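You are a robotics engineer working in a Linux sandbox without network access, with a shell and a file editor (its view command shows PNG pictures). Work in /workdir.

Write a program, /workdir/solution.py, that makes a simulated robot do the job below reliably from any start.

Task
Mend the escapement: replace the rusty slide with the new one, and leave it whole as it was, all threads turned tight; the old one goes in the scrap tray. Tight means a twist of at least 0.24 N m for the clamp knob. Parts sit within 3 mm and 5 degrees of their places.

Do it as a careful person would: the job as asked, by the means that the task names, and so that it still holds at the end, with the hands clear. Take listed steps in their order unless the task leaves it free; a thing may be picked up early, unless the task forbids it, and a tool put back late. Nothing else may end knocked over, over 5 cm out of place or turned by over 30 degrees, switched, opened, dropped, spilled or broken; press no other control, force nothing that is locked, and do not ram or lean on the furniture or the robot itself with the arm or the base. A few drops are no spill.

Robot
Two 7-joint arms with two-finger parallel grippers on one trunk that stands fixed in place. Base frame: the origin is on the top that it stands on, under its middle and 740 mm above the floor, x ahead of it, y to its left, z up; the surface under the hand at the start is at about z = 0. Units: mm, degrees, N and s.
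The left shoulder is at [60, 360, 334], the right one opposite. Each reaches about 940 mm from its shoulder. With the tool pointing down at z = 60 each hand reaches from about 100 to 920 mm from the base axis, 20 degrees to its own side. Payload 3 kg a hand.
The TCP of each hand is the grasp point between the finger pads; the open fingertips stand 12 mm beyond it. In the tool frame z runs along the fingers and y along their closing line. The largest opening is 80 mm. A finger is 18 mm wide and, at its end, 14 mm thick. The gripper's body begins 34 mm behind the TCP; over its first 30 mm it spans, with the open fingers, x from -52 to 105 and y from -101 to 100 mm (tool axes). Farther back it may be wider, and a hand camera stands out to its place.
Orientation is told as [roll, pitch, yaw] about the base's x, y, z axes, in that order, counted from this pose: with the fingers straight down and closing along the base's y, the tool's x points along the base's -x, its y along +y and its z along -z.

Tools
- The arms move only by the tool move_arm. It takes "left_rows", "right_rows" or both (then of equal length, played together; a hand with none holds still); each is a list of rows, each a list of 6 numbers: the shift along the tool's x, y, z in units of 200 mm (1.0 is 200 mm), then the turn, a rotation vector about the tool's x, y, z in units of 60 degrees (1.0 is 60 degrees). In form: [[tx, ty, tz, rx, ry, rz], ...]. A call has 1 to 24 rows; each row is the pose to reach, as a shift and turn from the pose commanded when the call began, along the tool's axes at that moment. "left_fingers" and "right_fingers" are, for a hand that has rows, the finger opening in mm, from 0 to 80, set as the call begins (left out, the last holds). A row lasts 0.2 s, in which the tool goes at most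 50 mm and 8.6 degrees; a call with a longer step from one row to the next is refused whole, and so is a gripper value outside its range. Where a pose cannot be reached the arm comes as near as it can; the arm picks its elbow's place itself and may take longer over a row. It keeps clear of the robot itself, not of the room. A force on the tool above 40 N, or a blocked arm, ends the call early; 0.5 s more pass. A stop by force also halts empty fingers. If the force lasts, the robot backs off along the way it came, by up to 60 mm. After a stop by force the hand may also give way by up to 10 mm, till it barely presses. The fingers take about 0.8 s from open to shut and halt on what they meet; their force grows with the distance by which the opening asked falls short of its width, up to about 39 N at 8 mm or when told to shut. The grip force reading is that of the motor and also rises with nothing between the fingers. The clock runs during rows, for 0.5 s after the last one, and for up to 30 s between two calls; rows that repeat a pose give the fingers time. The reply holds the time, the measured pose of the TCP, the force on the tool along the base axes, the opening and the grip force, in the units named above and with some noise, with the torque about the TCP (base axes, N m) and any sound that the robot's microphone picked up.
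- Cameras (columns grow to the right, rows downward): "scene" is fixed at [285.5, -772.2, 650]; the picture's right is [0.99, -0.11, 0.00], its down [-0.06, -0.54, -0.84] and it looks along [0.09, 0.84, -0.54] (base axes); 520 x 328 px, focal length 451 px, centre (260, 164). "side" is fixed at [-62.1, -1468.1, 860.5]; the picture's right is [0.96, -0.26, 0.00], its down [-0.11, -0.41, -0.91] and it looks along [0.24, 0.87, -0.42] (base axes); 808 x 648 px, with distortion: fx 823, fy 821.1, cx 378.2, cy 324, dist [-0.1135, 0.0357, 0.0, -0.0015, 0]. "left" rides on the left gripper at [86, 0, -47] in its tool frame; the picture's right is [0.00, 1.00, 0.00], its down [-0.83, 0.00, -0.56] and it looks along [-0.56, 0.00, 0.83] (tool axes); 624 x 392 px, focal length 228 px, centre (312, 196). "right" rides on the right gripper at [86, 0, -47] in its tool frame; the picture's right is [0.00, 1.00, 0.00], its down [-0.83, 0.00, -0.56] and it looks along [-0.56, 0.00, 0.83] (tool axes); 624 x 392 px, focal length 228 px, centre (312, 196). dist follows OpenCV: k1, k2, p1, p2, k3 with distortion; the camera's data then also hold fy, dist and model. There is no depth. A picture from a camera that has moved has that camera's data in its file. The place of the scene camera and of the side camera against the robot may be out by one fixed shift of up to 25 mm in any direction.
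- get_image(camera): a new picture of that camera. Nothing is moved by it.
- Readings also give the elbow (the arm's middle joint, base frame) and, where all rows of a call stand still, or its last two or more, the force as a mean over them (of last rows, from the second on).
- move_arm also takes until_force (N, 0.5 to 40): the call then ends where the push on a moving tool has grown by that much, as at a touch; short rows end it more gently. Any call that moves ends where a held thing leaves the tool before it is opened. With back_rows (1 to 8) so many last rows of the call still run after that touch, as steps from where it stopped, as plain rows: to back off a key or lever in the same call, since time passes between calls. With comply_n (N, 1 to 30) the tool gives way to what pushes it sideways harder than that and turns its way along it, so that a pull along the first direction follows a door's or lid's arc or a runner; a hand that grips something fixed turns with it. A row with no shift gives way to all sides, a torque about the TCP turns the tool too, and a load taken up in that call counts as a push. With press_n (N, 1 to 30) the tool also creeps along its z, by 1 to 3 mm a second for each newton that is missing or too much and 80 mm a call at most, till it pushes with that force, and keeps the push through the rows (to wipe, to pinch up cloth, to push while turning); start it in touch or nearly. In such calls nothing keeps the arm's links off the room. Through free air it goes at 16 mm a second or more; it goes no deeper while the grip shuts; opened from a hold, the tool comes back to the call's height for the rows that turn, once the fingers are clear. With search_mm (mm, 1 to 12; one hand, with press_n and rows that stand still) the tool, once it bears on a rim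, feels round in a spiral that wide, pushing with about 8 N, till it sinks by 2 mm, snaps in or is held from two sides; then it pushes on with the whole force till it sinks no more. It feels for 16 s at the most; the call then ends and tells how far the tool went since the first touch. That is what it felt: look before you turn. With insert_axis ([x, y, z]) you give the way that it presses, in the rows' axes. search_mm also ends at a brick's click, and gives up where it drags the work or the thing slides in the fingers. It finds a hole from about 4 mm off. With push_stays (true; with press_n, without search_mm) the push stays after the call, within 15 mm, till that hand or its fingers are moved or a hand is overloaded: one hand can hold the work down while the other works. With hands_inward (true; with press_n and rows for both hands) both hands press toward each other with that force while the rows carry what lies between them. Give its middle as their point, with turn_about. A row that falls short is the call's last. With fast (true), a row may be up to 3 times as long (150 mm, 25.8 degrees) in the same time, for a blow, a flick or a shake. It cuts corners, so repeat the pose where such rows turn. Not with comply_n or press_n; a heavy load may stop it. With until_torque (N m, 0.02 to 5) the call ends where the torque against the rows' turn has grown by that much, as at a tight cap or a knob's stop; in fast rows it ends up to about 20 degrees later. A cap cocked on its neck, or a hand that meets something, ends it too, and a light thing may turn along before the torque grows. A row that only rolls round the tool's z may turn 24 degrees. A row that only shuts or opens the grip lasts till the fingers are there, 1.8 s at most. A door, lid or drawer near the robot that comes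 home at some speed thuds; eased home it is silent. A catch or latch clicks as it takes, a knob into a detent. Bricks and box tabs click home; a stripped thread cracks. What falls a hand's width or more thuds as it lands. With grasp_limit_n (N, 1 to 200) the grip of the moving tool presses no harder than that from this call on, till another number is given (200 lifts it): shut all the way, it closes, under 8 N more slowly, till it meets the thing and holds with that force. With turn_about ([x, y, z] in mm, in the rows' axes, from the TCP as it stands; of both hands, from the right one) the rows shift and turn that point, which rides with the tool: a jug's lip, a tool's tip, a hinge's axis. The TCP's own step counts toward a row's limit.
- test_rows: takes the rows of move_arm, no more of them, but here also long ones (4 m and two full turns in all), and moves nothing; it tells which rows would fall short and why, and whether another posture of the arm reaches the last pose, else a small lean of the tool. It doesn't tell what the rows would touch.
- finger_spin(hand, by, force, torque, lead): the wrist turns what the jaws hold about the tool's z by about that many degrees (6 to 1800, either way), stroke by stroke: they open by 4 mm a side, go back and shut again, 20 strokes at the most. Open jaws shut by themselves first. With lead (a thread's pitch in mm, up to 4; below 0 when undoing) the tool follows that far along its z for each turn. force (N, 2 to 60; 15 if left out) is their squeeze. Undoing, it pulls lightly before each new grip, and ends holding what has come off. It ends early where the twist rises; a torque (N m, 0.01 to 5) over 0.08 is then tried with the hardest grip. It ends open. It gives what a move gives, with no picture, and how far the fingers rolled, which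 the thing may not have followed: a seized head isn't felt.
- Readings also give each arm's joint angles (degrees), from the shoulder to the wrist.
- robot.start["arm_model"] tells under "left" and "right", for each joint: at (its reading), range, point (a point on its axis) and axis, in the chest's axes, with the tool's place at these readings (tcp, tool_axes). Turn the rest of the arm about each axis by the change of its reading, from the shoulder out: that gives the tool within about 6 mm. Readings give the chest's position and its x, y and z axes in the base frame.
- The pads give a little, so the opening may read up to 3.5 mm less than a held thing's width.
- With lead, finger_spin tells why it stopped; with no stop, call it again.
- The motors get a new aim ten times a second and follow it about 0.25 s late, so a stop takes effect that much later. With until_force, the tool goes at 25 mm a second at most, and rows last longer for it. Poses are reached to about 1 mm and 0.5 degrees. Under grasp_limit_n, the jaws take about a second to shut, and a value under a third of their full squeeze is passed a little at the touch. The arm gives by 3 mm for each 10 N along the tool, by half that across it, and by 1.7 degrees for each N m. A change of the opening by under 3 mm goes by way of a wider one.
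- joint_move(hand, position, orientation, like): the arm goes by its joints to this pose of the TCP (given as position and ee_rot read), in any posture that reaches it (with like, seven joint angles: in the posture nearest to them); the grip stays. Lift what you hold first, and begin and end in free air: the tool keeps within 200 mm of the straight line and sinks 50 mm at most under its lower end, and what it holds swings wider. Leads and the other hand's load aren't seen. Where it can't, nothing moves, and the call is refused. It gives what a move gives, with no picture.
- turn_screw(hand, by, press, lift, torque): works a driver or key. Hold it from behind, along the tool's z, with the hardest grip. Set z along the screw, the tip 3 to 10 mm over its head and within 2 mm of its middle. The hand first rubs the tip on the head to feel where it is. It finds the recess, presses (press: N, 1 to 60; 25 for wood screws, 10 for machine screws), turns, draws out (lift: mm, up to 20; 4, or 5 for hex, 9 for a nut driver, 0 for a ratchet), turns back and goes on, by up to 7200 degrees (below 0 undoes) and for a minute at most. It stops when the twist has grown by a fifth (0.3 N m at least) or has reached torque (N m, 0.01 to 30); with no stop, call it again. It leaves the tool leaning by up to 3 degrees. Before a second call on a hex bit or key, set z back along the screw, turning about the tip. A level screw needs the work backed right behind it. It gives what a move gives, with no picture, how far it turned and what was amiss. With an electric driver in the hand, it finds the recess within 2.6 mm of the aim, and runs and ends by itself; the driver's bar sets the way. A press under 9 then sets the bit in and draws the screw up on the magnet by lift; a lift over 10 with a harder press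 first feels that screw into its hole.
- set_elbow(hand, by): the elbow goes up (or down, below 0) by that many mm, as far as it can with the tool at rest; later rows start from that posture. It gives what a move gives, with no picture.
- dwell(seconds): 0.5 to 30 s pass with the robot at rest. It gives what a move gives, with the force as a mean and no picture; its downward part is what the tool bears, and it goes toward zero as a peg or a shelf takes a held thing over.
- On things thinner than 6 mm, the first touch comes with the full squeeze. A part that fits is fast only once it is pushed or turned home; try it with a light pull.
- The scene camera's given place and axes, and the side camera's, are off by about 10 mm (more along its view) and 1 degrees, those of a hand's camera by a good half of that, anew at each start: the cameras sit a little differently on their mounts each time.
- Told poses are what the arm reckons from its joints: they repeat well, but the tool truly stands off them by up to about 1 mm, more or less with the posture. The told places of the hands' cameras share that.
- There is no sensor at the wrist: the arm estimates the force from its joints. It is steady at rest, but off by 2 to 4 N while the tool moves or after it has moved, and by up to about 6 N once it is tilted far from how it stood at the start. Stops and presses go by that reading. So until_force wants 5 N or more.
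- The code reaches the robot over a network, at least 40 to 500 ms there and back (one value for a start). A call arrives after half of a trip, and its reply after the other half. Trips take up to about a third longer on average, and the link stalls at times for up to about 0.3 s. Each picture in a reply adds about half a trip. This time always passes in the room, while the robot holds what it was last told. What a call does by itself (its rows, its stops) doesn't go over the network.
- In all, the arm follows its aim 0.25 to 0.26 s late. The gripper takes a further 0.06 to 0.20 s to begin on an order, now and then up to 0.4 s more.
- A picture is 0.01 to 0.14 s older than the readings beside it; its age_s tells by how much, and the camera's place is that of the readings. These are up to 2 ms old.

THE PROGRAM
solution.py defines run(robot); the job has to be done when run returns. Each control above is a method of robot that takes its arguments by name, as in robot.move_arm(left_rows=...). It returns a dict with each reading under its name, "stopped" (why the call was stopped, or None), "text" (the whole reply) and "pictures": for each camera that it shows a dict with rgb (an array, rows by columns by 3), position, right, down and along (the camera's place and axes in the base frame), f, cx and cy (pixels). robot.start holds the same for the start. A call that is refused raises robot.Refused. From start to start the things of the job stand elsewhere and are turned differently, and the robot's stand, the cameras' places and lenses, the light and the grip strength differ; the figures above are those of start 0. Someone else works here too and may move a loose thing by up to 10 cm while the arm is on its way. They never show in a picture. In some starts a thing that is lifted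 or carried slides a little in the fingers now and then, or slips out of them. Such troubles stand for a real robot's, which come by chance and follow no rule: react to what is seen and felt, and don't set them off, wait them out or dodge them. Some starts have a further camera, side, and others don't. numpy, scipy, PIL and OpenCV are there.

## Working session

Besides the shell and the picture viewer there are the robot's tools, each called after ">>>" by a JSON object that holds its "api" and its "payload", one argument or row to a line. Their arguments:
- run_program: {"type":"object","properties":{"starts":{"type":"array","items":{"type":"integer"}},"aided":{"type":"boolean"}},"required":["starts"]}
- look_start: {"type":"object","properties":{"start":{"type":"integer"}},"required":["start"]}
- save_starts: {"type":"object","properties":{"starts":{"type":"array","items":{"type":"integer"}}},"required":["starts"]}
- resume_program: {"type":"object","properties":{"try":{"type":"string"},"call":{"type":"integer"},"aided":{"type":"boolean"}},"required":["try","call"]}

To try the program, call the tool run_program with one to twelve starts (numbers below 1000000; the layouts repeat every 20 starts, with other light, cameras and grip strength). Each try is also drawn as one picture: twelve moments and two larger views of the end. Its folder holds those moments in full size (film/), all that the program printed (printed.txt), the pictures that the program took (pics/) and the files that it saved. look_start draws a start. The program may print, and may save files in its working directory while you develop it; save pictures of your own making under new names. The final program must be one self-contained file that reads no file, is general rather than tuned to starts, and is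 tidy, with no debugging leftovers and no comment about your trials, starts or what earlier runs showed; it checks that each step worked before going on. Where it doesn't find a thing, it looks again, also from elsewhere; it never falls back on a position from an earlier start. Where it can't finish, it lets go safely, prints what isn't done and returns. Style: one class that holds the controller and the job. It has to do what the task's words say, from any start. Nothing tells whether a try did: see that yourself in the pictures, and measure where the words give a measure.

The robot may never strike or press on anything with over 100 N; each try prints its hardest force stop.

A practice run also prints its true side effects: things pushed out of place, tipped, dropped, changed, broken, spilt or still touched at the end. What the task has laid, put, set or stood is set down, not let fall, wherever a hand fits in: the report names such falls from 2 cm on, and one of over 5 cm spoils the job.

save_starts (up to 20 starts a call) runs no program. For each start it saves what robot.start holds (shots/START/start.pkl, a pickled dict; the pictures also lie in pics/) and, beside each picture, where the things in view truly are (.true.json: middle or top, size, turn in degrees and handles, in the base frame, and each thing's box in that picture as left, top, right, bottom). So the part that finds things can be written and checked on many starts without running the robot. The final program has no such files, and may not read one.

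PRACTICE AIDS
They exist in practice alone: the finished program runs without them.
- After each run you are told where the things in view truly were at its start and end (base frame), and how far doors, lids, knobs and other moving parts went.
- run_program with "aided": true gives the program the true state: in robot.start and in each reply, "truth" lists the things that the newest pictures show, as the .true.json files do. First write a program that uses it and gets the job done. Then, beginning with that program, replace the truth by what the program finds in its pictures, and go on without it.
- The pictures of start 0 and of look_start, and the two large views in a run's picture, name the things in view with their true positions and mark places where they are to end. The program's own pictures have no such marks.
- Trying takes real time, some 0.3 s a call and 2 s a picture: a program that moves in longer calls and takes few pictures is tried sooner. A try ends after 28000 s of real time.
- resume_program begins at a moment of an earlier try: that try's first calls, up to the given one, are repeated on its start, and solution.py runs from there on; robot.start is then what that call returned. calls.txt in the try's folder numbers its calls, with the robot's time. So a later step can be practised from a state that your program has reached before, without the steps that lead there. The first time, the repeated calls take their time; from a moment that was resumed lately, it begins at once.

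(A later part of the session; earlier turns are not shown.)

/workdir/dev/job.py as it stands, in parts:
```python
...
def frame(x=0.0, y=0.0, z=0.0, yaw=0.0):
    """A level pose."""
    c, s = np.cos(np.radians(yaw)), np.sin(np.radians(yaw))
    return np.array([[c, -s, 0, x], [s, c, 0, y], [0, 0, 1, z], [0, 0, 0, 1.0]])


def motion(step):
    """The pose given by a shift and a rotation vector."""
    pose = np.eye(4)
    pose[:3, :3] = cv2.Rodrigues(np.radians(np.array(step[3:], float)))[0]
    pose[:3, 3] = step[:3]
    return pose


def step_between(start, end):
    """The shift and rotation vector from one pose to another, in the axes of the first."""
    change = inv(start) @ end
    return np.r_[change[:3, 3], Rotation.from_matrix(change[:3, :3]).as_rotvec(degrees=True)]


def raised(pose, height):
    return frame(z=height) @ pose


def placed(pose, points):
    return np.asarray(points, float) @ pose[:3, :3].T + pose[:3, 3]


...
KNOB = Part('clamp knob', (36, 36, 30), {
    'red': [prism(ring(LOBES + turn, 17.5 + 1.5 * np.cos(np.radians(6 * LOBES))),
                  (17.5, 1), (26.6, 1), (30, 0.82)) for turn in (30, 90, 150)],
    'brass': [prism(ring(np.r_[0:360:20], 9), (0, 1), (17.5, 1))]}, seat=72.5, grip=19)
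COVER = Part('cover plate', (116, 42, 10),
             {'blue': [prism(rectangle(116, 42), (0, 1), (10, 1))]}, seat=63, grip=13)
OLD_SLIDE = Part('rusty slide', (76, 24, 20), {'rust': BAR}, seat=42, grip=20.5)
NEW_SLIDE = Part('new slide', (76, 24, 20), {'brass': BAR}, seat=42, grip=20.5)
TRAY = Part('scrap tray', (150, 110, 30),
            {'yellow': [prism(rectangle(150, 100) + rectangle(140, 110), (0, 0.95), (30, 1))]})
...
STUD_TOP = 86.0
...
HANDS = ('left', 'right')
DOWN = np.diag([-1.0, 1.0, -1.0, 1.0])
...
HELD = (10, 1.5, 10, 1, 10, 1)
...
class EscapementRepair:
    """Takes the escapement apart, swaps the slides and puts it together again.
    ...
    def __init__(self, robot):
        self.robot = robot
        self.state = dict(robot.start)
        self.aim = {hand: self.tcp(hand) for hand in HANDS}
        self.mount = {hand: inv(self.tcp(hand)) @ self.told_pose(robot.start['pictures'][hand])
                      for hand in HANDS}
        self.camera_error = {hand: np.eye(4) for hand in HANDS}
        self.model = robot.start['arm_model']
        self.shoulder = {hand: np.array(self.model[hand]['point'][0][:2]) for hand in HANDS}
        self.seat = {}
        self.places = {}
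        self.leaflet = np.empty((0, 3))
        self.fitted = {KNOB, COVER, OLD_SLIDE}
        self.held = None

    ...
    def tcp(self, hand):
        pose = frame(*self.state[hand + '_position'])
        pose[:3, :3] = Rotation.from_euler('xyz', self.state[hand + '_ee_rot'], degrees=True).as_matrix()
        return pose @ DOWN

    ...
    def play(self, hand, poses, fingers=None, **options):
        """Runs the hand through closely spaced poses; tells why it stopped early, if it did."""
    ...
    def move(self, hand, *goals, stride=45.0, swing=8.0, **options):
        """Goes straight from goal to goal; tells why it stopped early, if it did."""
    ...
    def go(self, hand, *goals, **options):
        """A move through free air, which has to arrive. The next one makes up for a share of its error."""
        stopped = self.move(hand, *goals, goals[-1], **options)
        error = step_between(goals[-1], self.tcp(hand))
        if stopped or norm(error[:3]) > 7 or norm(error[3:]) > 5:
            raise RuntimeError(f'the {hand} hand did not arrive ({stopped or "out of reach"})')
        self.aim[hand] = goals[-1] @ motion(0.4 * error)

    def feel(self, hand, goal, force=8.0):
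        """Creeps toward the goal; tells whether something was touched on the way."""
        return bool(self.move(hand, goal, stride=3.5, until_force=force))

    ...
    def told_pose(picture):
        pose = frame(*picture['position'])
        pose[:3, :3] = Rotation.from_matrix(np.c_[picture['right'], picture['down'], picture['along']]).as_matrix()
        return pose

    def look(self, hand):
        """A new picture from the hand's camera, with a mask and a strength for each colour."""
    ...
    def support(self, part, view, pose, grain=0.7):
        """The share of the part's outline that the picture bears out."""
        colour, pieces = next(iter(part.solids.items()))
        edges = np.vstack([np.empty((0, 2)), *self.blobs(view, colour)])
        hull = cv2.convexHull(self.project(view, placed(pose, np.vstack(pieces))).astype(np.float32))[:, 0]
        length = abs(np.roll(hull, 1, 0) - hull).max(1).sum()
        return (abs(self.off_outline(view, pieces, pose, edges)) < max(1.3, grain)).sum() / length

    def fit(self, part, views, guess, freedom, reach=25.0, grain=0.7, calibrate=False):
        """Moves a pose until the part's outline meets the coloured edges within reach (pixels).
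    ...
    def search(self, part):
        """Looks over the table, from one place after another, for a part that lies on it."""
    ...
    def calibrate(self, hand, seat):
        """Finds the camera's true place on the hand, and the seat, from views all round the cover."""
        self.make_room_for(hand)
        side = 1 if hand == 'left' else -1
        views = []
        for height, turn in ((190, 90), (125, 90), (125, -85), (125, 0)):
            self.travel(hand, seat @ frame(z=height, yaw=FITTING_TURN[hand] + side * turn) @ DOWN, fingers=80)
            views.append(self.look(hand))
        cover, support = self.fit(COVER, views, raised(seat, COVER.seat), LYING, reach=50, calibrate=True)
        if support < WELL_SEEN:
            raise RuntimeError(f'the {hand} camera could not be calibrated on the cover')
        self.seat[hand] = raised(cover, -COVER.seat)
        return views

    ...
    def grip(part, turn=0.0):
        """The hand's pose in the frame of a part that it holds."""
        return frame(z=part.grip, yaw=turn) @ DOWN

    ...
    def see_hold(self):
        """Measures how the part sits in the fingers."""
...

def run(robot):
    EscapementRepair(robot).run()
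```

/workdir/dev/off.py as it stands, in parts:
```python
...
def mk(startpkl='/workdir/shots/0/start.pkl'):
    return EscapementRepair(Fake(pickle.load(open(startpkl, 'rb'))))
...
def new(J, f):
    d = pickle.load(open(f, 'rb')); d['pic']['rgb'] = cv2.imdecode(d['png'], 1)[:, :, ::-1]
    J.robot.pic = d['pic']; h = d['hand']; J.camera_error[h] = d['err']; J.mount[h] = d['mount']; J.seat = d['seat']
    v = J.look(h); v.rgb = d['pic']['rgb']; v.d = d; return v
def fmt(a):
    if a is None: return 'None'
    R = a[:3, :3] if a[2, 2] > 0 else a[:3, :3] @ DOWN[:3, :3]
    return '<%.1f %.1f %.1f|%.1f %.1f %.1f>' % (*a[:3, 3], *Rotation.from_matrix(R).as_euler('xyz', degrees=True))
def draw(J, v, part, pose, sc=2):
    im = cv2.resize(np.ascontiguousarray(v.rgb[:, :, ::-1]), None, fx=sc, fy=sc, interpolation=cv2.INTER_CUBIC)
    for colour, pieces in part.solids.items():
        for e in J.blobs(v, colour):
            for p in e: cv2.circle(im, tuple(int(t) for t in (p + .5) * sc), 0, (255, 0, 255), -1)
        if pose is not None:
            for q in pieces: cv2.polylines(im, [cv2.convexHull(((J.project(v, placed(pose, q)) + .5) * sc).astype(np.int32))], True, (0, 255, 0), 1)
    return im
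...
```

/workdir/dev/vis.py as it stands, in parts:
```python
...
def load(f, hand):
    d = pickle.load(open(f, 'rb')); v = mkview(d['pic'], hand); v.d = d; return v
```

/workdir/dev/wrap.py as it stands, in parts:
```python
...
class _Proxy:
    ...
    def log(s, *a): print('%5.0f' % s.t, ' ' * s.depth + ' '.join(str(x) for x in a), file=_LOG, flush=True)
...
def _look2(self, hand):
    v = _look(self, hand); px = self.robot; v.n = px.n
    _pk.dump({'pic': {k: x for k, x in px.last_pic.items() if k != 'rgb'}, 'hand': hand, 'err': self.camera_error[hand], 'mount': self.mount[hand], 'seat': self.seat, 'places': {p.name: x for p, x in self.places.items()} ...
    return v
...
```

```bash
cd /workdir && W=330 dev/L 015 0 224 290 t | grep -e truth -e '>  *[a-z]' -e '!!' | grep -v -e travel -e overview -e spot| cut -c1-300 | head -14; cd dev; cat > V.py <<'E'
# V.py out cols scale run_start n... : montage of logged views
import sys,pickle,cv2,numpy as np
cols,sc=int(sys.argv[1]),float(sys.argv[2]); ims=[]
for a in sys.argv[3:]:
    if '_' in a: d=a; continue
    im=cv2.imdecode(pickle.load(open(f'/workdir/runs/{d}/v{int(a):03d}.pkl','rb'))['png'],1)
    im=cv2.resize(im,None,fx=sc,fy=sc,interpolation=cv2.INTER_CUBIC); cv2.putText(im,d+' '+a,(3,14),0,.5,(0,255,255),1); ims.append(im)
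while len(ims)%cols: ims.append(ims[0]*0)
cv2.imwrite('/workdir/v/a.png',np.vstack([np.hstack(ims[i:i+cols]) for i in range(0,len(ims),cols)]))
E
ls ../runs/015_start0 | tail -9 | tr '\n' ' '; python3 V.py 2 1.4 015_start0 134 143 145 147
```

```text
 224 > set_aside 
 224 > carry_over [[-390.58,<365.0 -420.0 0.0|0.0 0.0 -89.9>],[-412.98,<365.0 -420.0 0.0|0.0 0.0 -44.9>],[-440.54,<365.0 -420.0 0.0|0.0 0.0 0.1>],[-480.58,<365.0 -420.0 0.0|0.0 0.0 90.1>],[-458.08,<365.0 -420.0 0.0|0.0 0.0 135.1>]..] 
 228 > recover 
 231 > take_off_cover 
 231 > search cover plate 
 237 truth [('new s',[241,-173,10.0],3,0),('cover',[240,-20,68.0],-90,0),('clamp',[413,-193,15.0],75,0)]
 240 truth [('new s',[241,-173,10.0],3,0),('cover',[240,-20,68.0],-90,0),('clamp',[413,-193,15.0],75,0)]
 245 truth [('new s',[241,-173,10.0],3,0),('cover',[240,-20,68.0],-90,0),('clamp',[413,-193,15.0],75,0),('scrap',[210,260,15.0],-90,0)]
 245 > scrap_old_slide 
 245 > lift_off right rusty slide 
 257 !! raised in close_on RuntimeError('the rusty slide is not between the fingers')
 257 > recover 
 260 > scrap_old_slide 
 260 > lift_off right rusty slide 
v091.pkl v099.pkl v107.pkl v115.pkl v123.pkl v134.pkl v143.pkl v145.pkl v147.pkl 
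```

View /workdir/v/a.png

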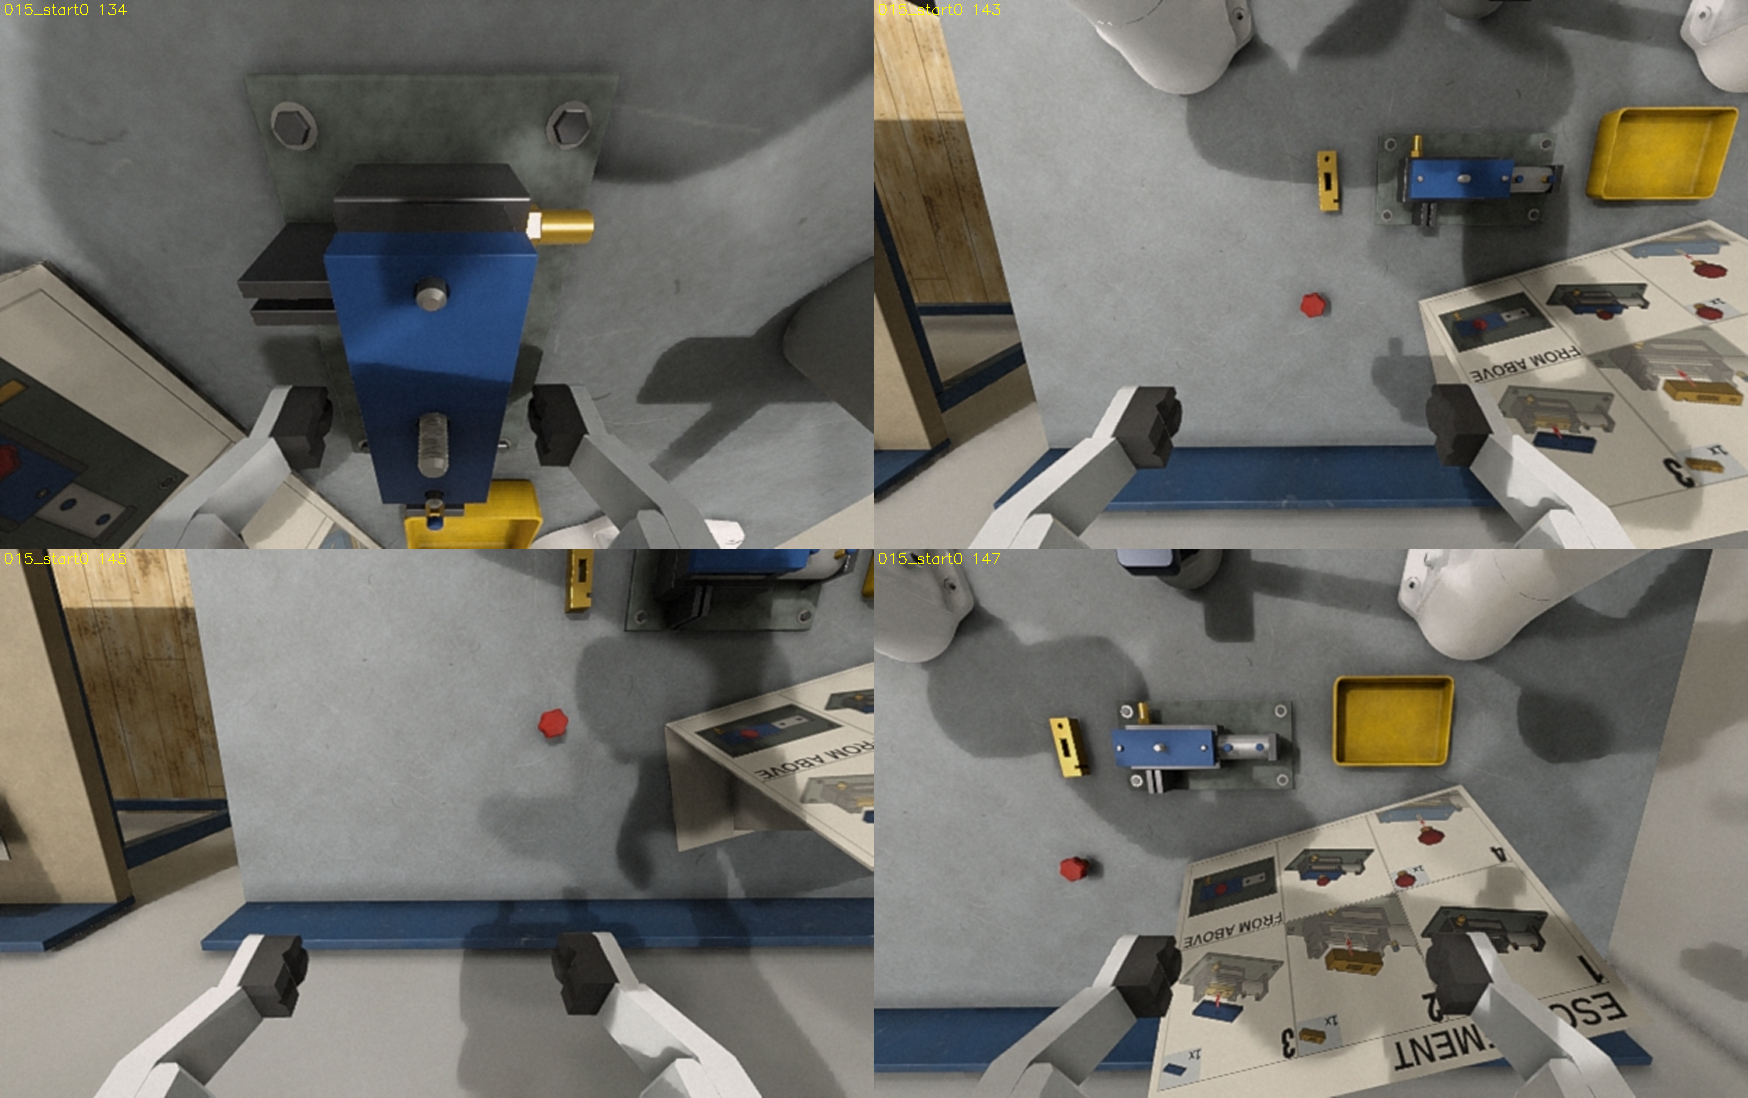

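```bash
cd /workdir && W=175 dev/L 015 9 330 375 t | grep -v -e truth -e travel | sed 's/ j \[[^]]*\]//' | tail -42;  grep -h 'hold <' runs/015_start*/log.txt; grep -h '< see_knob' runs/015_start9/log.txt | tr -s ' ' | tr '\n' ' ' | sed 's/< see_knob//g'
```

```text
 330 #172 L 2 [289.9,28.6,115.0] [-0.2,0.5,-89.8] F [1.7,1.5,-1.5] Tz 0.1 op 23.8 31.1 
 331 #173 L 2 [290,28.7,112.0] [-0.2,0.5,-90.2] F [1.9,1.5,-1.3] Tz 0.07 op 23.8 30.8 
 333 #174 L 2 [290,28.9,108.9] [-0.2,0.5,-90.2] F [1.6,1.1,-1.1] Tz 0.08 op 23.8 31.5 
 336 #175 L 16 {'until_force': 8.0} [290,28.9,83.0] [-0.3,0.4,-89.9] F [2.6,0.7,-0.3] Tz 0.08 op 23.8 31.3 STOP r 10 (left hand): force
 338 #176 L 6 [289,28.3,119.9] [-0.2,0.2,-89.9] F [1.5,-0.4,-1.5] Tz -0.01 op 23.8 31.0 
 338 fit new slide [view177] <288.4 29.3 100.1|0.0 -0.3 -89.5> -> [<288.4 29.1 99.9|0.0 -0.5 -89.3>,0.89] 0.1s
 338 < hold <-0.9 0.2 -20.0|0.2 -0.5 0.6>
 340 #178 L 2 [289.4,28.6,114.7] [-0.4,0.4,-90.4] F [1,0.6,-1.7] Tz -0.03 op 23.8 31.0 
 341 #179 L 2 [289.4,28.8,112.2] [-0.4,0.4,-90.4] F [0.3,0.5,-0.8] Tz 0.08 op 23.8 31.2 
 342 #180 L 2 [289.8,29.2,108.9] [0,0.7,-89.9] F [1,0,-0.9] Tz 0.15 op 23.8 31.0 
 345 #181 L 16 {'until_force': 8.0} [289.8,29.2,82.8] [0,0.7,-89.9] F [1.5,-0.2,-1.4] Tz 0.08 op 23.8 30.4 STOP r 10 (left hand): force
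 347 #182 L 6 [289.3,28.1,120.3] [-0.4,0.3,-90.5] F [1.3,-0.6,-1.7] Tz 0.02 op 23.8 31.1 
 347 fit new slide [view183] <288.9 29.2 100.4|-0.3 -0.3 -89.8> -> [<288.9 29.3 97.4|-0.2 -0.4 -89.9>,0.90] 0.0s
 347 < hold <-0.9 0.2 -23.0|0.2 -0.6 0.5>
 349 #184 L 2 [290.1,28,117.8] [-0.4,0.3,-90.5] F [1.5,-0.3,-2.1] Tz -0.05 op 23.8 31.2 
 350 #185 L 2 [290.1,28,115.0] [0,0.6,-89.9] F [1.3,-0.2,-1.6] Tz -0.03 op 23.8 31.3 
 352 #186 L 2 [289.9,27.8,111.8] [0,0.6,-89.9] F [1.3,-0.1,-1.7] Tz 0.05 op 23.8 31.6 
 354 #187 L 16 {'until_force': 8.0} [289.8,27.7,86.1] [0,0.6,-90.0] F [0.7,0,-2.1] Tz 0.09 op 23.8 30.9 STOP r 10 (left hand): force
 356 #188 L 6 [289,28.1,122.8] [-0.4,0.6,-90.3] F [0.8,-0.3,-1.6] Tz -0.08 op 23.8 31.2 
 356 fit new slide [view189] <288.5 29.0 99.9|-0.2 -0.1 -89.7> -> [<288.5 28.9 99.9|-0.3 -0.0 -89.7>,0.90] 0.1s
 356 < hold <-0.9 0.2 -23.0|0.2 -0.5 0.6>
 358 #190 L 2 [290.9,28.9,117.3] [-0.4,0.6,-90.3] F [0.8,-0.9,-1.2] Tz 0.08 op 23.8 31.3 
 360 #191 L 2 [290.9,28.9,114.5] [-0.4,0.6,-90.3] F [1.1,-0.2,-0.5] Tz 0.14 op 23.8 30.5 
 361 #192 L 2 [290.9,28.8,112.4] [-0.4,0.5,-90.3] F [1.4,0.4,-0.6] Tz 0.1 op 23.8 31.2 
 365 #193 L 16 {'until_force': 8.0} [291.1,28.6,65.7] [-0.4,0.6,-90.3] F [1.3,0.6,-1.2] Tz 0.13 op 23.8 31.2 STOP r 16 (left hand): force
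 366 #194 L 1 {gl: 200,f: 46.0} [291.1,28.6,65.8] [-0.4,0.6,-90.3] F [1.5,0.5,1.2] Tz 0.12 op 45.8 0.0 
 368 #195 L 5 [291.1,29.2,129.8] [-0.4,0.6,-90.3] F [1.3,0.2,1.7] Tz -0.02 op 45.8 0.1 
 368 > check_seated left new slide 
 368 fit new slide [view196] <289.8 29.9 42.0|0.0 0.0 -89.6> -> [<290.3 21.1 36.5|-0.3 2.9 -88.7>,0.75] 0.1s
 368 !! raised in check_seated RuntimeError('the new slide is not seen in its place')
 368 > recover 
 370 #197 L 3 [290.2,28.7,150.0] [-0.4,0.6,-90.3] F [1.7,1.2,1.6] Tz -0.02 op 45.8 0.1 
 372 #198 R 2 [431.7,-518.4,382.9] [-0.2,0.1,0.4] F [1.2,-1.2,-1.4] Tz -0.11 op 45.8 0.0 
 372 > fit_new_slide 
 372 > fit_in new slide 
 372 > fetch new slide 
 372 > pick_up new slide [[left,0],[right,180]] 
 372 > search new slide 
 372 > overview left 320 -60 
  196     < hold <2.5 -0.3 -20.5|0.1 -2.2 -0.8>
  212     < hold <2.2 -0.4 -19.3|-0.1 -2.3 -0.1>
  186     < hold <1.9 0.4 -19.1|-0.1 -1.4 0.8>
  220     < hold <1.9 0.1 -20.4|-0.1 -2.8 -0.4>
  257     < hold <0.5 0.2 -12.0|-0.0 0.3 179.9>
  281    < hold <1.7 0.5 -21.1|-0.0 0.2 -180.0>
  328     < hold <-1.1 0.2 -19.8|0.1 -0.3 0.4>
  338     < hold <-0.9 0.2 -20.0|0.2 -0.5 0.6>
  347     < hold <-0.9 0.2 -23.0|0.2 -0.6 0.5>
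  356     < hold <-0.9 0.2 -23.0|0.2 -0.5 0.6>
 67  [73.53,-0.62]  72  [73.11,-0.05]  82  [73.75,-0.23]  93  [74.35,0.43]  102  [74.94,0.25]  113  [75.36,0.44]  124  [75.97,1.23]  134  [76.69,1.68]  144  [77.21,0.39]  157  [77.63,1.13]  169  [78.50,1.33]  182  [79.15,1.81]  194  [79.69,0.97]  206  [80.34,1.48] 
```

```bash
cd /workdir/dev && cat > t6.py <<'E'
from off import *
import glob
J=mk(); ims=[]
for n in (171,177,183,189,196):
    v=new(J,f'../runs/015_start9/v{n}.pkl'); t=v.d['truth']['new slide']
    if n<190:
        tool=v.told@inv(J.mount[v.hand]); p,q=J.fit(NEW_SLIDE,[v],tool@v.d['held'][1],HELD)
    else:
        p=raised(J.seat['left'],42); q=J.support(NEW_SLIDE,v,p)
    print(placed(p,[[0,0,10]]),round(q,2),t['centre'],t['yaw'],t['tilt'])
    if n in (177,196): ims.append(draw(J,v,NEW_SLIDE,p,4)[250:1568,850:1650])
print(fmt(J.seat['left']),fmt(J.seat['right']))
cv2.imwrite('../v/a.png',np.hstack(ims))
E
python3 t6.py
```

```text
[[289.42  31.1  111.26]] 0.9 [289.0, 31.0, 110.0] -90.0 0
[[288.43  29.17 109.88]] 0.89 [288.0, 29.0, 109.0] -90.0 0
[[288.95  29.37 107.35]] 0.9 [289.0, 29.0, 107.0] -90.0 0
[[288.52  28.94 109.89]] 0.9 [288.0, 29.0, 109.0] -90.0 1
[[289.84  29.92  52.  ]] 0.4 [290.0, 29.0, 52.0] -90.0 0
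<289.8 29.9 0.0|0.0 0.0 -89.6> <290.0 29.8 0.0|0.0 0.0 -90.2>
```

View /workdir/v/a.png

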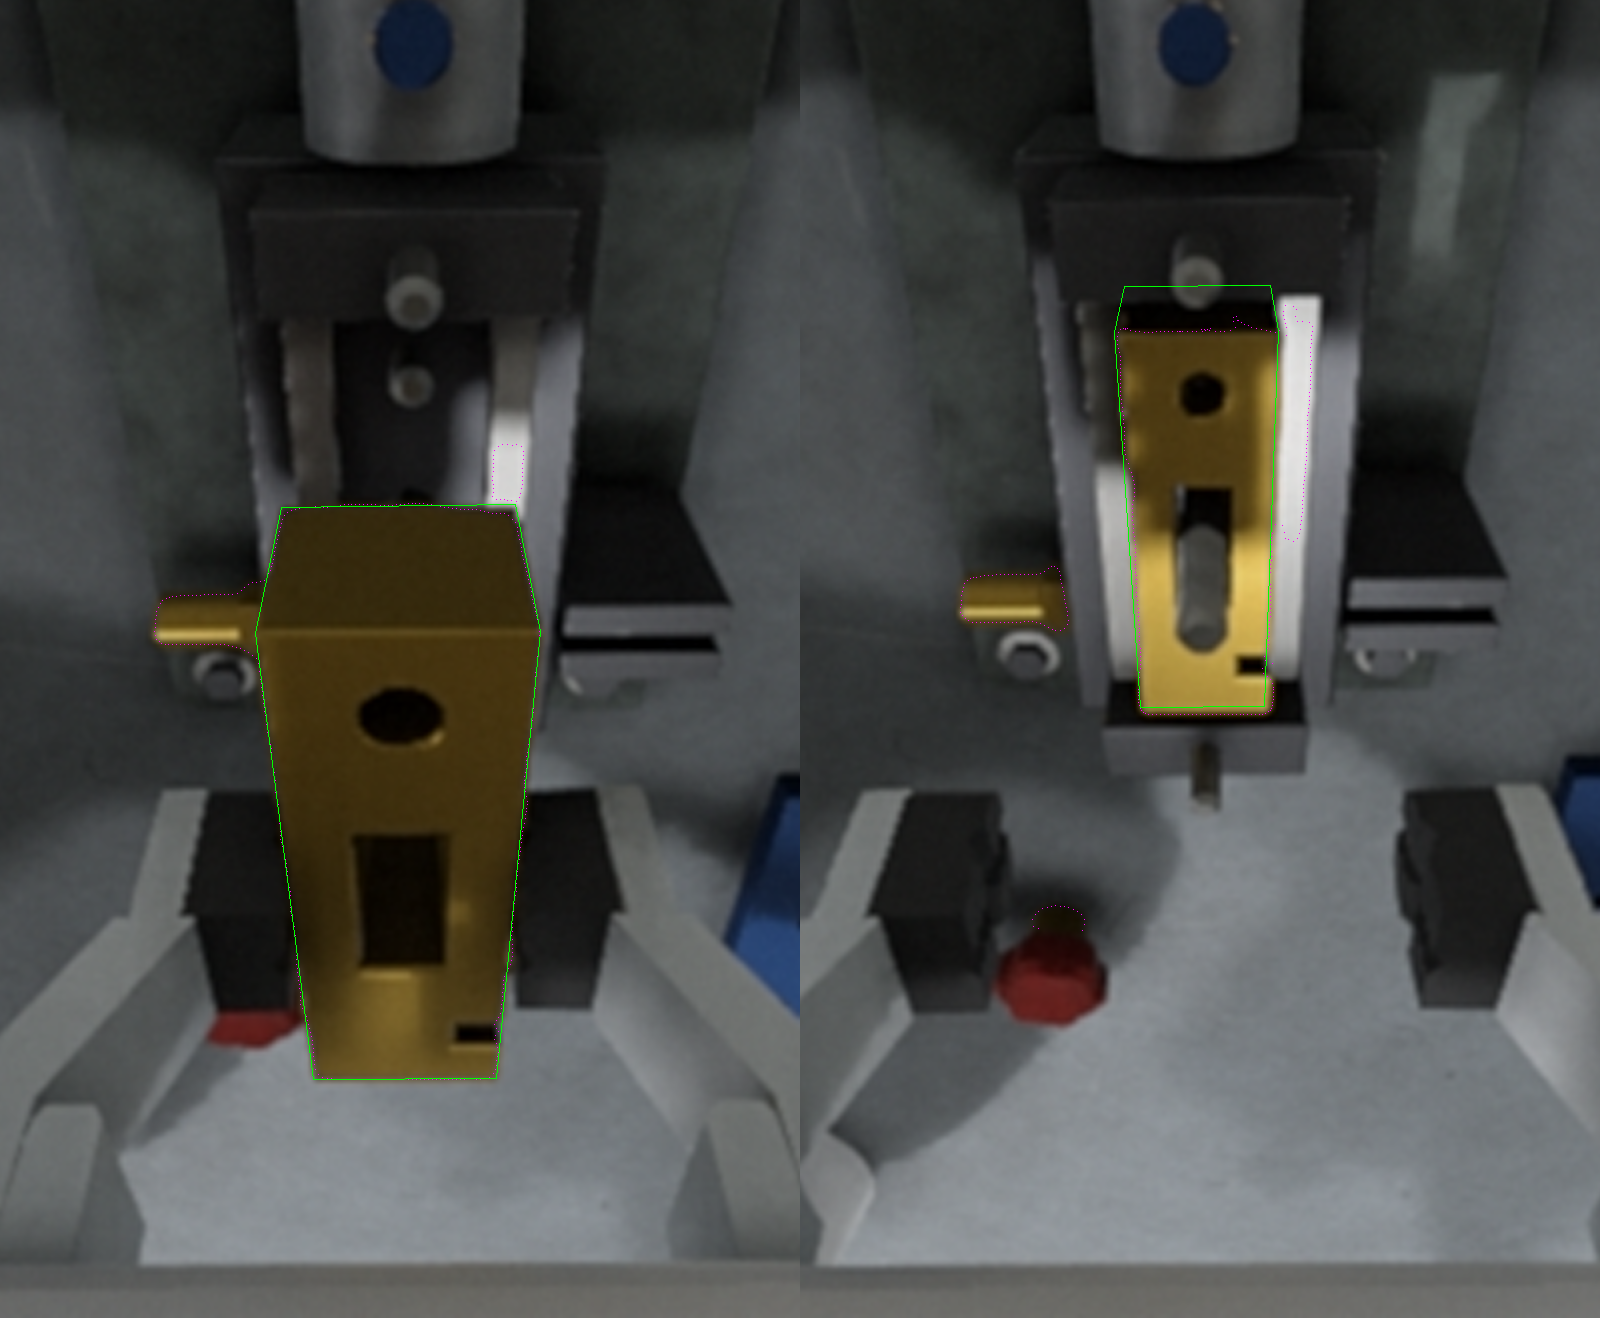

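```bash
cd /workdir/dev && cat > t8.py <<'E'
from off import *
import glob,re,sys
for run in sys.argv[1:]:
    last={}; out={'left':[],'right':[]}
    R={}
    for l in open(f'../runs/{run}/log.txt'):
        m=re.search(r'#(\d+) ([LR]) .*?\[([-\d., ]+)\] \[([-\d., ]+)\] F',l)
        if m: R[int(m[1])]=(m[2],eval(m[3]),eval(m[4]))
    for f in sorted(glob.glob(f'../runs/{run}/v*.pkl')):
        n=int(f[-7:-4]); d=pickle.load(open(f,'rb'))
        if n-1 not in R or R[n-1][0]!=d['hand'][0].upper(): continue
        P=frame(*R[n-1][1]); P[:3,:3]=Rotation.from_euler('xyz',R[n-1][2],degrees=True).as_matrix(); P=P@DOWN
        out[d['hand']].append(step_between(P,EscapementRepair.told_pose(d['pic'])@inv(d['mount'])))
    for h in out:
        a=np.array(out[h]); print(run,h,len(a),'mean',a.mean(0),'sd',a.std(0))
print(d['pic'])
st=pickle.load(open('../shots/9/start.pkl','rb')); print({k:v for k,v in st['pictures']['left'].items() if k!='rgb'},st['left_position'],st['left_ee_rot'])
E
python3 t8.py 015_start9 015_start0 015_start2
```

```text
015_start9 left 27 mean [-0.39 -0.26 -0.17  0.05 -0.07 -0.23] sd [0.29 0.24 0.17 0.04 0.05 0.23]
015_start9 right 10 mean [ 0.23 -0.2  -0.22  0.   -0.   -0.  ] sd [0.32 0.2  0.24 0.05 0.03 0.04]
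015_start0 left 19 mean [-0.2   0.18 -0.08 -0.05 -0.02 -0.19] sd [0.27 0.27 0.14 0.05 0.05 0.15]
015_start0 right 11 mean [ 0.38 -0.21 -0.43 -0.05 -0.01  0.04] sd [0.27 0.36 0.12 0.06 0.03 0.04]
015_start2 left 19 mean [ 0.25 -0.31  0.06 -0.08  0.11 -0.15] sd [0.25 0.25 0.22 0.05 0.07 0.11]
015_start2 right 7 mean [ 0.09  0.12  0.23 -0.07  0.01  0.03] sd [0.15 0.25 0.15 0.05 0.05 0.03]
{'position': array([ 254.1, -270.3,  111.9]), 'right': array([-0.,  1.,  0.]), 'down': array([0.83, 0.  , 0.56]), 'along': array([ 0.56,  0.  , -0.83]), 'f': 227.5, 'cx': 312.0, 'cy': 196.0, 'age_s': 0.11}
{'position': array([360.8, 423.6, 398.7]), 'right': array([0., 1., 0.]), 'down': array([ 0.83, -0.  ,  0.56]), 'along': array([ 0.56, -0.  , -0.83]), 'f': 227.5, 'cx': 312.0, 'cy': 196.0, 'age_s': 0.024} [446.9, 423.3, 351.0] [0.0, 0.0, 0.0]
```

```bash
cd /workdir/dev && cat > t6.py <<'E'
from off import *
np.set_printoptions(precision=3)
for h in HANDS:
    A=[]
    for s in range(20):
        J=mk(f'../shots/{s}/start.pkl'); A.append(step_between(np.eye(4),J.mount[h]))
    A=np.array(A); print(h,A.mean(0),A.std(0)); print(A[:5,:3].ravel())
print(J.robot.start['pictures']['left']['right'].tolist(),J.robot.start['pictures']['left']['down'].tolist(),J.robot.start['pictures']['left']['position'].tolist())
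E
python3 t6.py; grep -v -e truth -e ' fit ' ../runs/015_start9/log.txt | grep '#' | awk '$1>=72 && $1<=104' | sed "s/ j \[[^]]*\]//; s/{'grasp.*0}//" | cut -c1-130
```

```text
left [ 85.802   0.002 -47.863 -26.796 -26.817  87.085] [0.227 0.267 0.169 0.055 0.057 0.076]
[ 85.9    -0.1   -47.7    86.     -0.3   -47.6    85.7     0.35  -47.6    86.2     0.05  -47.9    85.517  -0.049 -47.749]
right [ 85.718   0.025 -47.74  -26.807 -26.824  87.074] [0.364 0.409 0.155 0.055 0.063 0.071]
[ 85.2     0.4   -47.4    85.983   0.417 -47.651  85.901  -0.25  -48.     84.9     0.1   -47.6    85.801   0.35  -47.8  ]
[-0.0008, 1.0, -0.0004] [0.8265, 0.0007, 0.5629] [494.9, 257.9, 340.7]
   72     #31 L 6  [289.6, 30.1, 92.4] [-0.2, 0.1, 150.0] F [0.5, 1.0, 1.9] Tz 0.0 op 58.0 0.0  
   74     #33 L 2  [289.5, 30.1, 92.3] [-0.2, 0.1, 150.5] F [0.6, 0.8, 1.8] Tz 0.0 op 58.0 0.1  
   76      #34 L 1  [289.6, 30.2, 92.3] [-0.2, 0.1, 150.5] F [0.4, 0.7, 2.3] Tz 0.01 op 35.2 31.3  
   78    #35 L 8  [290.4, 29.5, 92.9] [-0.1, -0.2, -29.4] F [5.3, -2.5, 1.1] Tz 0.07 op 35.2 30.9  
   80     #36 L 1  [289.8, 30.0, 92.5] [-0.1, -0.2, -29.6] F [0.2, 0.4, 0.9] Tz 0.02 op 58.2 0.1  
   82     #37 L 8  [289.6, 29.6, 92.6] [-0.1, 0.1, 150.0] F [0.8, 0.7, 1.9] Tz 0.01 op 58.2 0.1  
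   85     #39 L 2  [289.8, 29.7, 92.5] [-0.1, 0.1, 150.0] F [1.2, 0.7, 1.6] Tz 0.02 op 58.2 0.1  
   86      #40 L 1  [289.9, 29.9, 92.5] [-0.1, 0.1, 150.0] F [2.0, 1.7, 1.6] Tz -0.03 op 35.2 31.3  
   89    #41 L 8  [290.1, 29.8, 93.4] [-0.1, -0.1, -29.4] F [0.2, -0.1, 3.4] Tz 0.06 op 35.2 30.8  
   90     #42 L 1  [290.1, 29.8, 93.3] [-0.1, -0.1, -29.6] F [0.9, -0.3, 0.9] Tz 0.12 op 58.2 0.1  
   93     #43 L 8  [289.6, 29.8, 93.4] [0.1, 0.1, 149.5] F [0.5, -1.2, -0.5] Tz 0.12 op 58.2 0.1  
   95     #45 L 2  [289.7, 29.9, 93.3] [0.2, 0.0, 150.6] F [0.2, -1.1, -0.4] Tz 0.12 op 58.2 0.1  
   96      #46 L 1  [289.9, 30.1, 93.3] [0.1, 0.0, 150.6] F [0.4, -0.7, 0.2] Tz 0.17 op 35.2 30.4  
   99    #47 L 8  [290.1, 29.9, 94.0] [0.1, 0.1, -29.0] F [-0.3, -0.7, 3.6] Tz -0.02 op 35.2 30.4  
  100     #48 L 1  [290.1, 29.9, 94.0] [0.1, 0.1, -29.2] F [1.4, -0.2, 0.2] Tz 0.1 op 58.2 0.1  
  102     #49 L 8  [289.7, 29.8, 94.1] [0.0, 0.0, 150.1] F [1.2, 0.2, -0.2] Tz 0.05 op 58.2 0.1  
```

```bash
cd /workdir/dev && python3 - <<'E'
s=open('job.py').read()
def rep(a,b,n=1):
    global s
    assert s.count(a)>=1,a
    s=s.replace(a,b)
rep("""        self.mount = {hand: inv(self.tcp(hand)) @ self.told_pose(robot.start['pictures'][hand])
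                      for hand in HANDS}
""","""        self.mount = {}
""")
rep("""            views.append(self.look(hand))
        cover, support""","""            views.append(self.look(hand))
            mounts.append(inv(self.tcp(hand)) @ views[-1].told)
        self.mount[hand] = np.mean(mounts, axis=0)
        cover, support""")
rep("""        views = []
        for height, turn""","""        views, mounts = [], []
        for height, turn""")
open('job.py','w').write(s)
w=open('wrap.py').read()
w=w.replace("'mount': self.mount[hand]","'mount': self.mount.get(hand), 'tool': self.tcp(hand), 'leaflet': self.leaflet, 'fitted': [p.name for p in self.fitted], 'errs': self.camera_error, 'mounts': self.mount, 'held2': self.held and {**vars(self.held), 'part': self.held.part.name}")
w=w.replace("""def run(robot):
    px = _Proxy(robot)
    try: EscapementRepair(px).run()
""","""def _restore(J, d):
    P = {p.name: p for p in (KNOB, COVER, OLD_SLIDE, NEW_SLIDE, TRAY)}
    J.seat = d['seat']; J.places = {P[k]: x for k, x in d['places'].items()}
    J.camera_error.update(d.get('errs', {d['hand']: d['err']})); J.mount.update(d.get('mounts', {d['hand']: d['mount']}))
    if 'leaflet' in d: J.leaflet = d['leaflet']; J.fitted = {P[k] for k in d['fitted']}
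    if d.get('held2'): J.held = SimpleNamespace(**{**d['held2'], 'part': P[d['held2']['part']]})
def run(robot):
    px = _Proxy(robot)
    try:
        if '_STATE' in globals():
            px.start = {**_STATE['start'], **robot.start}; px.n = _STATE['n']
            J = EscapementRepair(px); _restore(J, _STATE); _experiment(J, px)
        else: EscapementRepair(px).run()
""")
open('wrap.py','w').write(w)
E
cat > R.py <<'E'
# R.py run_start view_no exp.py : solution.py that resumes with the state saved at that view (resume at call view_no-1)
import sys,pickle,base64,re
run,n,exp=sys.argv[1],int(sys.argv[2]),sys.argv[3]
d=pickle.load(open(f'/workdir/runs/{run}/v{n:03d}.pkl','rb')); d.pop('png')
s=int(run.split('start')[1].split('_')[0]); st=pickle.load(open(f'/workdir/shots/{s%20}/start.pkl','rb'))
d['start']={'arm_model':st['arm_model']}; d['n']=int(sys.argv[4]) if len(sys.argv)>4 else n-1
open('/workdir/solution.py','w').write(open('/workdir/dev/job.py').read()+open('/workdir/dev/wrap.py').read()+f"\nimport base64\n_STATE=_pk.loads(base64.b64decode({base64.b64encode(pickle.dumps(d))!r}))\n"+open(exp).read())
E
cat > e1.py <<'E'
def _experiment(J,px):
    h='left'; part=NEW_SLIDE
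    J.mount[h]=motion([85.8,0,-47.8,-26.8,-26.82,87.08])
    J.held=SimpleNamespace(hand=h,part=part,width=24,turn=0,pose=inv(J.grip(part)),opening=46)
    J.see_hold()
    def trial(dx,dy,search):
        hold=J.held.pose; goal=J.seat[h]@frame(dx,dy)@inv(hold)
        for gap in (9,6,3): J.go(h,raised(goal,STUD_TOP+gap))
        a=inv(J.seat[h])@J.tcp(h)@hold
        J.feel(h,raised(goal,36))
        b=inv(J.seat[h])@J.tcp(h)@hold
        o=f'd {dx} {dy} start {a[:2,3].round(1)} end {b[:3,3].round(1)}'
        if b[2,3]>45 and search:
            t=px.t; J.play(h,[J.aim[h]]*3,press_n=12,search_mm=4); J.aim[h]=J.tcp(h)
            o+=f' search {(inv(J.seat[h])@J.tcp(h)@hold)[:3,3].round(1)} {px.t-t:.0f}s'
        print(o)
        J.move(h,raised(J.aim[h],100-b[2,3] if not search else 100-(J.tcp(h)@hold)[2,3]),stride=8); J.see_hold()
    for dx,dy in ((0,0),(0,.5),(0,1),(0,1.5),(0,2),(0,-.5),(0,-1),(1.5,1),(-1.5,1),(3,1)): trial(dx,dy,0)
    for dx,dy in ((0,0),(0,-1),(0,-2.5),(3,3)): trial(dx,dy,1)
E
python3 R.py 015_start9 171 e1.py; sed -n 168,172p ../runs/015_start9/calls.txt | cut -c1-100
```

```text
168 320.0 s move_arm
169 325.8 s move_arm
170 328.1 s move_arm
171 328.4 s get_image
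172 330.0 s move_arm
```

>>> {"api": "resume_program", "payload": {
  "try": "015_start9",
  "call": 170,
  "aided": true
}}

```text
start 9: the program ran to its end; ended at 481 s after 89 calls; force stops 0; side effects: esc slide is still touched; picture: runs/016_start9/film.png
truly, at the start (base frame, mm): new slide middle [478.0, 17.0, 10.0], turned 80.0 degrees; cover plate middle [290.0, 30.0, 68.0], turned -90.0 degrees; clamp knob middle [290.0, 30.0, 87.0], turned -90.0 degrees; rusty slide middle [290.0, 30.0, 52.0], turned -90.0 degrees; scrap tray top [260.0, 310.0, 4.0], turned -90.0 degrees; leaflet middle [546.0, 322.0, 133.0], turned -73.0 degrees; scrap tray middle [260.0, 310.0, 15.0], turned -90.0 degrees
truly, at the end (base frame, mm): new slide middle [290.0, 30.0, 109.0], turned -90.0 degrees; cover plate middle [415.0, -145.0, 5.0], turned -90.0 degrees; clamp knob middle [238.0, -169.0, 15.0], turned 75.0 degrees; rusty slide middle [263.0, 311.0, 14.0], turned -30.0 degrees; scrap tray middle [260.0, 310.0, 15.0], turned -90.0 degrees; leaflet middle [546.0, 322.0, 133.0], turned -73.0 degrees
d 0 0 start [ 0.2 -0.2] end [-0.1 -0.  63.4]
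d 0 0.5 start [-0.2  0.3] end [ 0.2  0.7 42.7]
d 0 1 start [0.1 1.1] end [ 0.5  1.2 43. ]
d 0 1.5 start [-0.3  1.3] end [ 0.3  1.3 43. ]
d 0 2 start [0.2 2.7] end [ 0.2  3.  86.6]
d 0 -0.5 start [-0.1 -0.6] end [-0.3  0.3 63.3]
d 0 -1 start [ 0.5 -1.4] end [ 0.3 -1.3 86.6]
d 1.5 1 start [1.7 1.1] end [ 0.8  1.5 53.7]
d -1.5 1 start [-0.7  0.9] end [-0.7  1.  42.9]
d 3 1 start [2.6 1.2] end [ 2.7  1.3 54.5]
d 0 0 start [-0.1 -0.2] end [ 0.1  0.3 63.1] search [ 0.6  0.7 42.6] 4s
d 0 -1 start [ 0.4 -1.1] end [ 0.5 -1.4 86.9] search [-0.1  0.2 63.3] 5s
d 0 -2.5 start [ 0.2 -3.1] end [ 0.5 -3.  86.9] search [-0.3 -0.  63.4] 6s
d 3 3 start [2.9 2.8] end [ 3.   3.2 86.7] search [-0.2  1.1 42.7] 6s
t 479.8 calls 259
```

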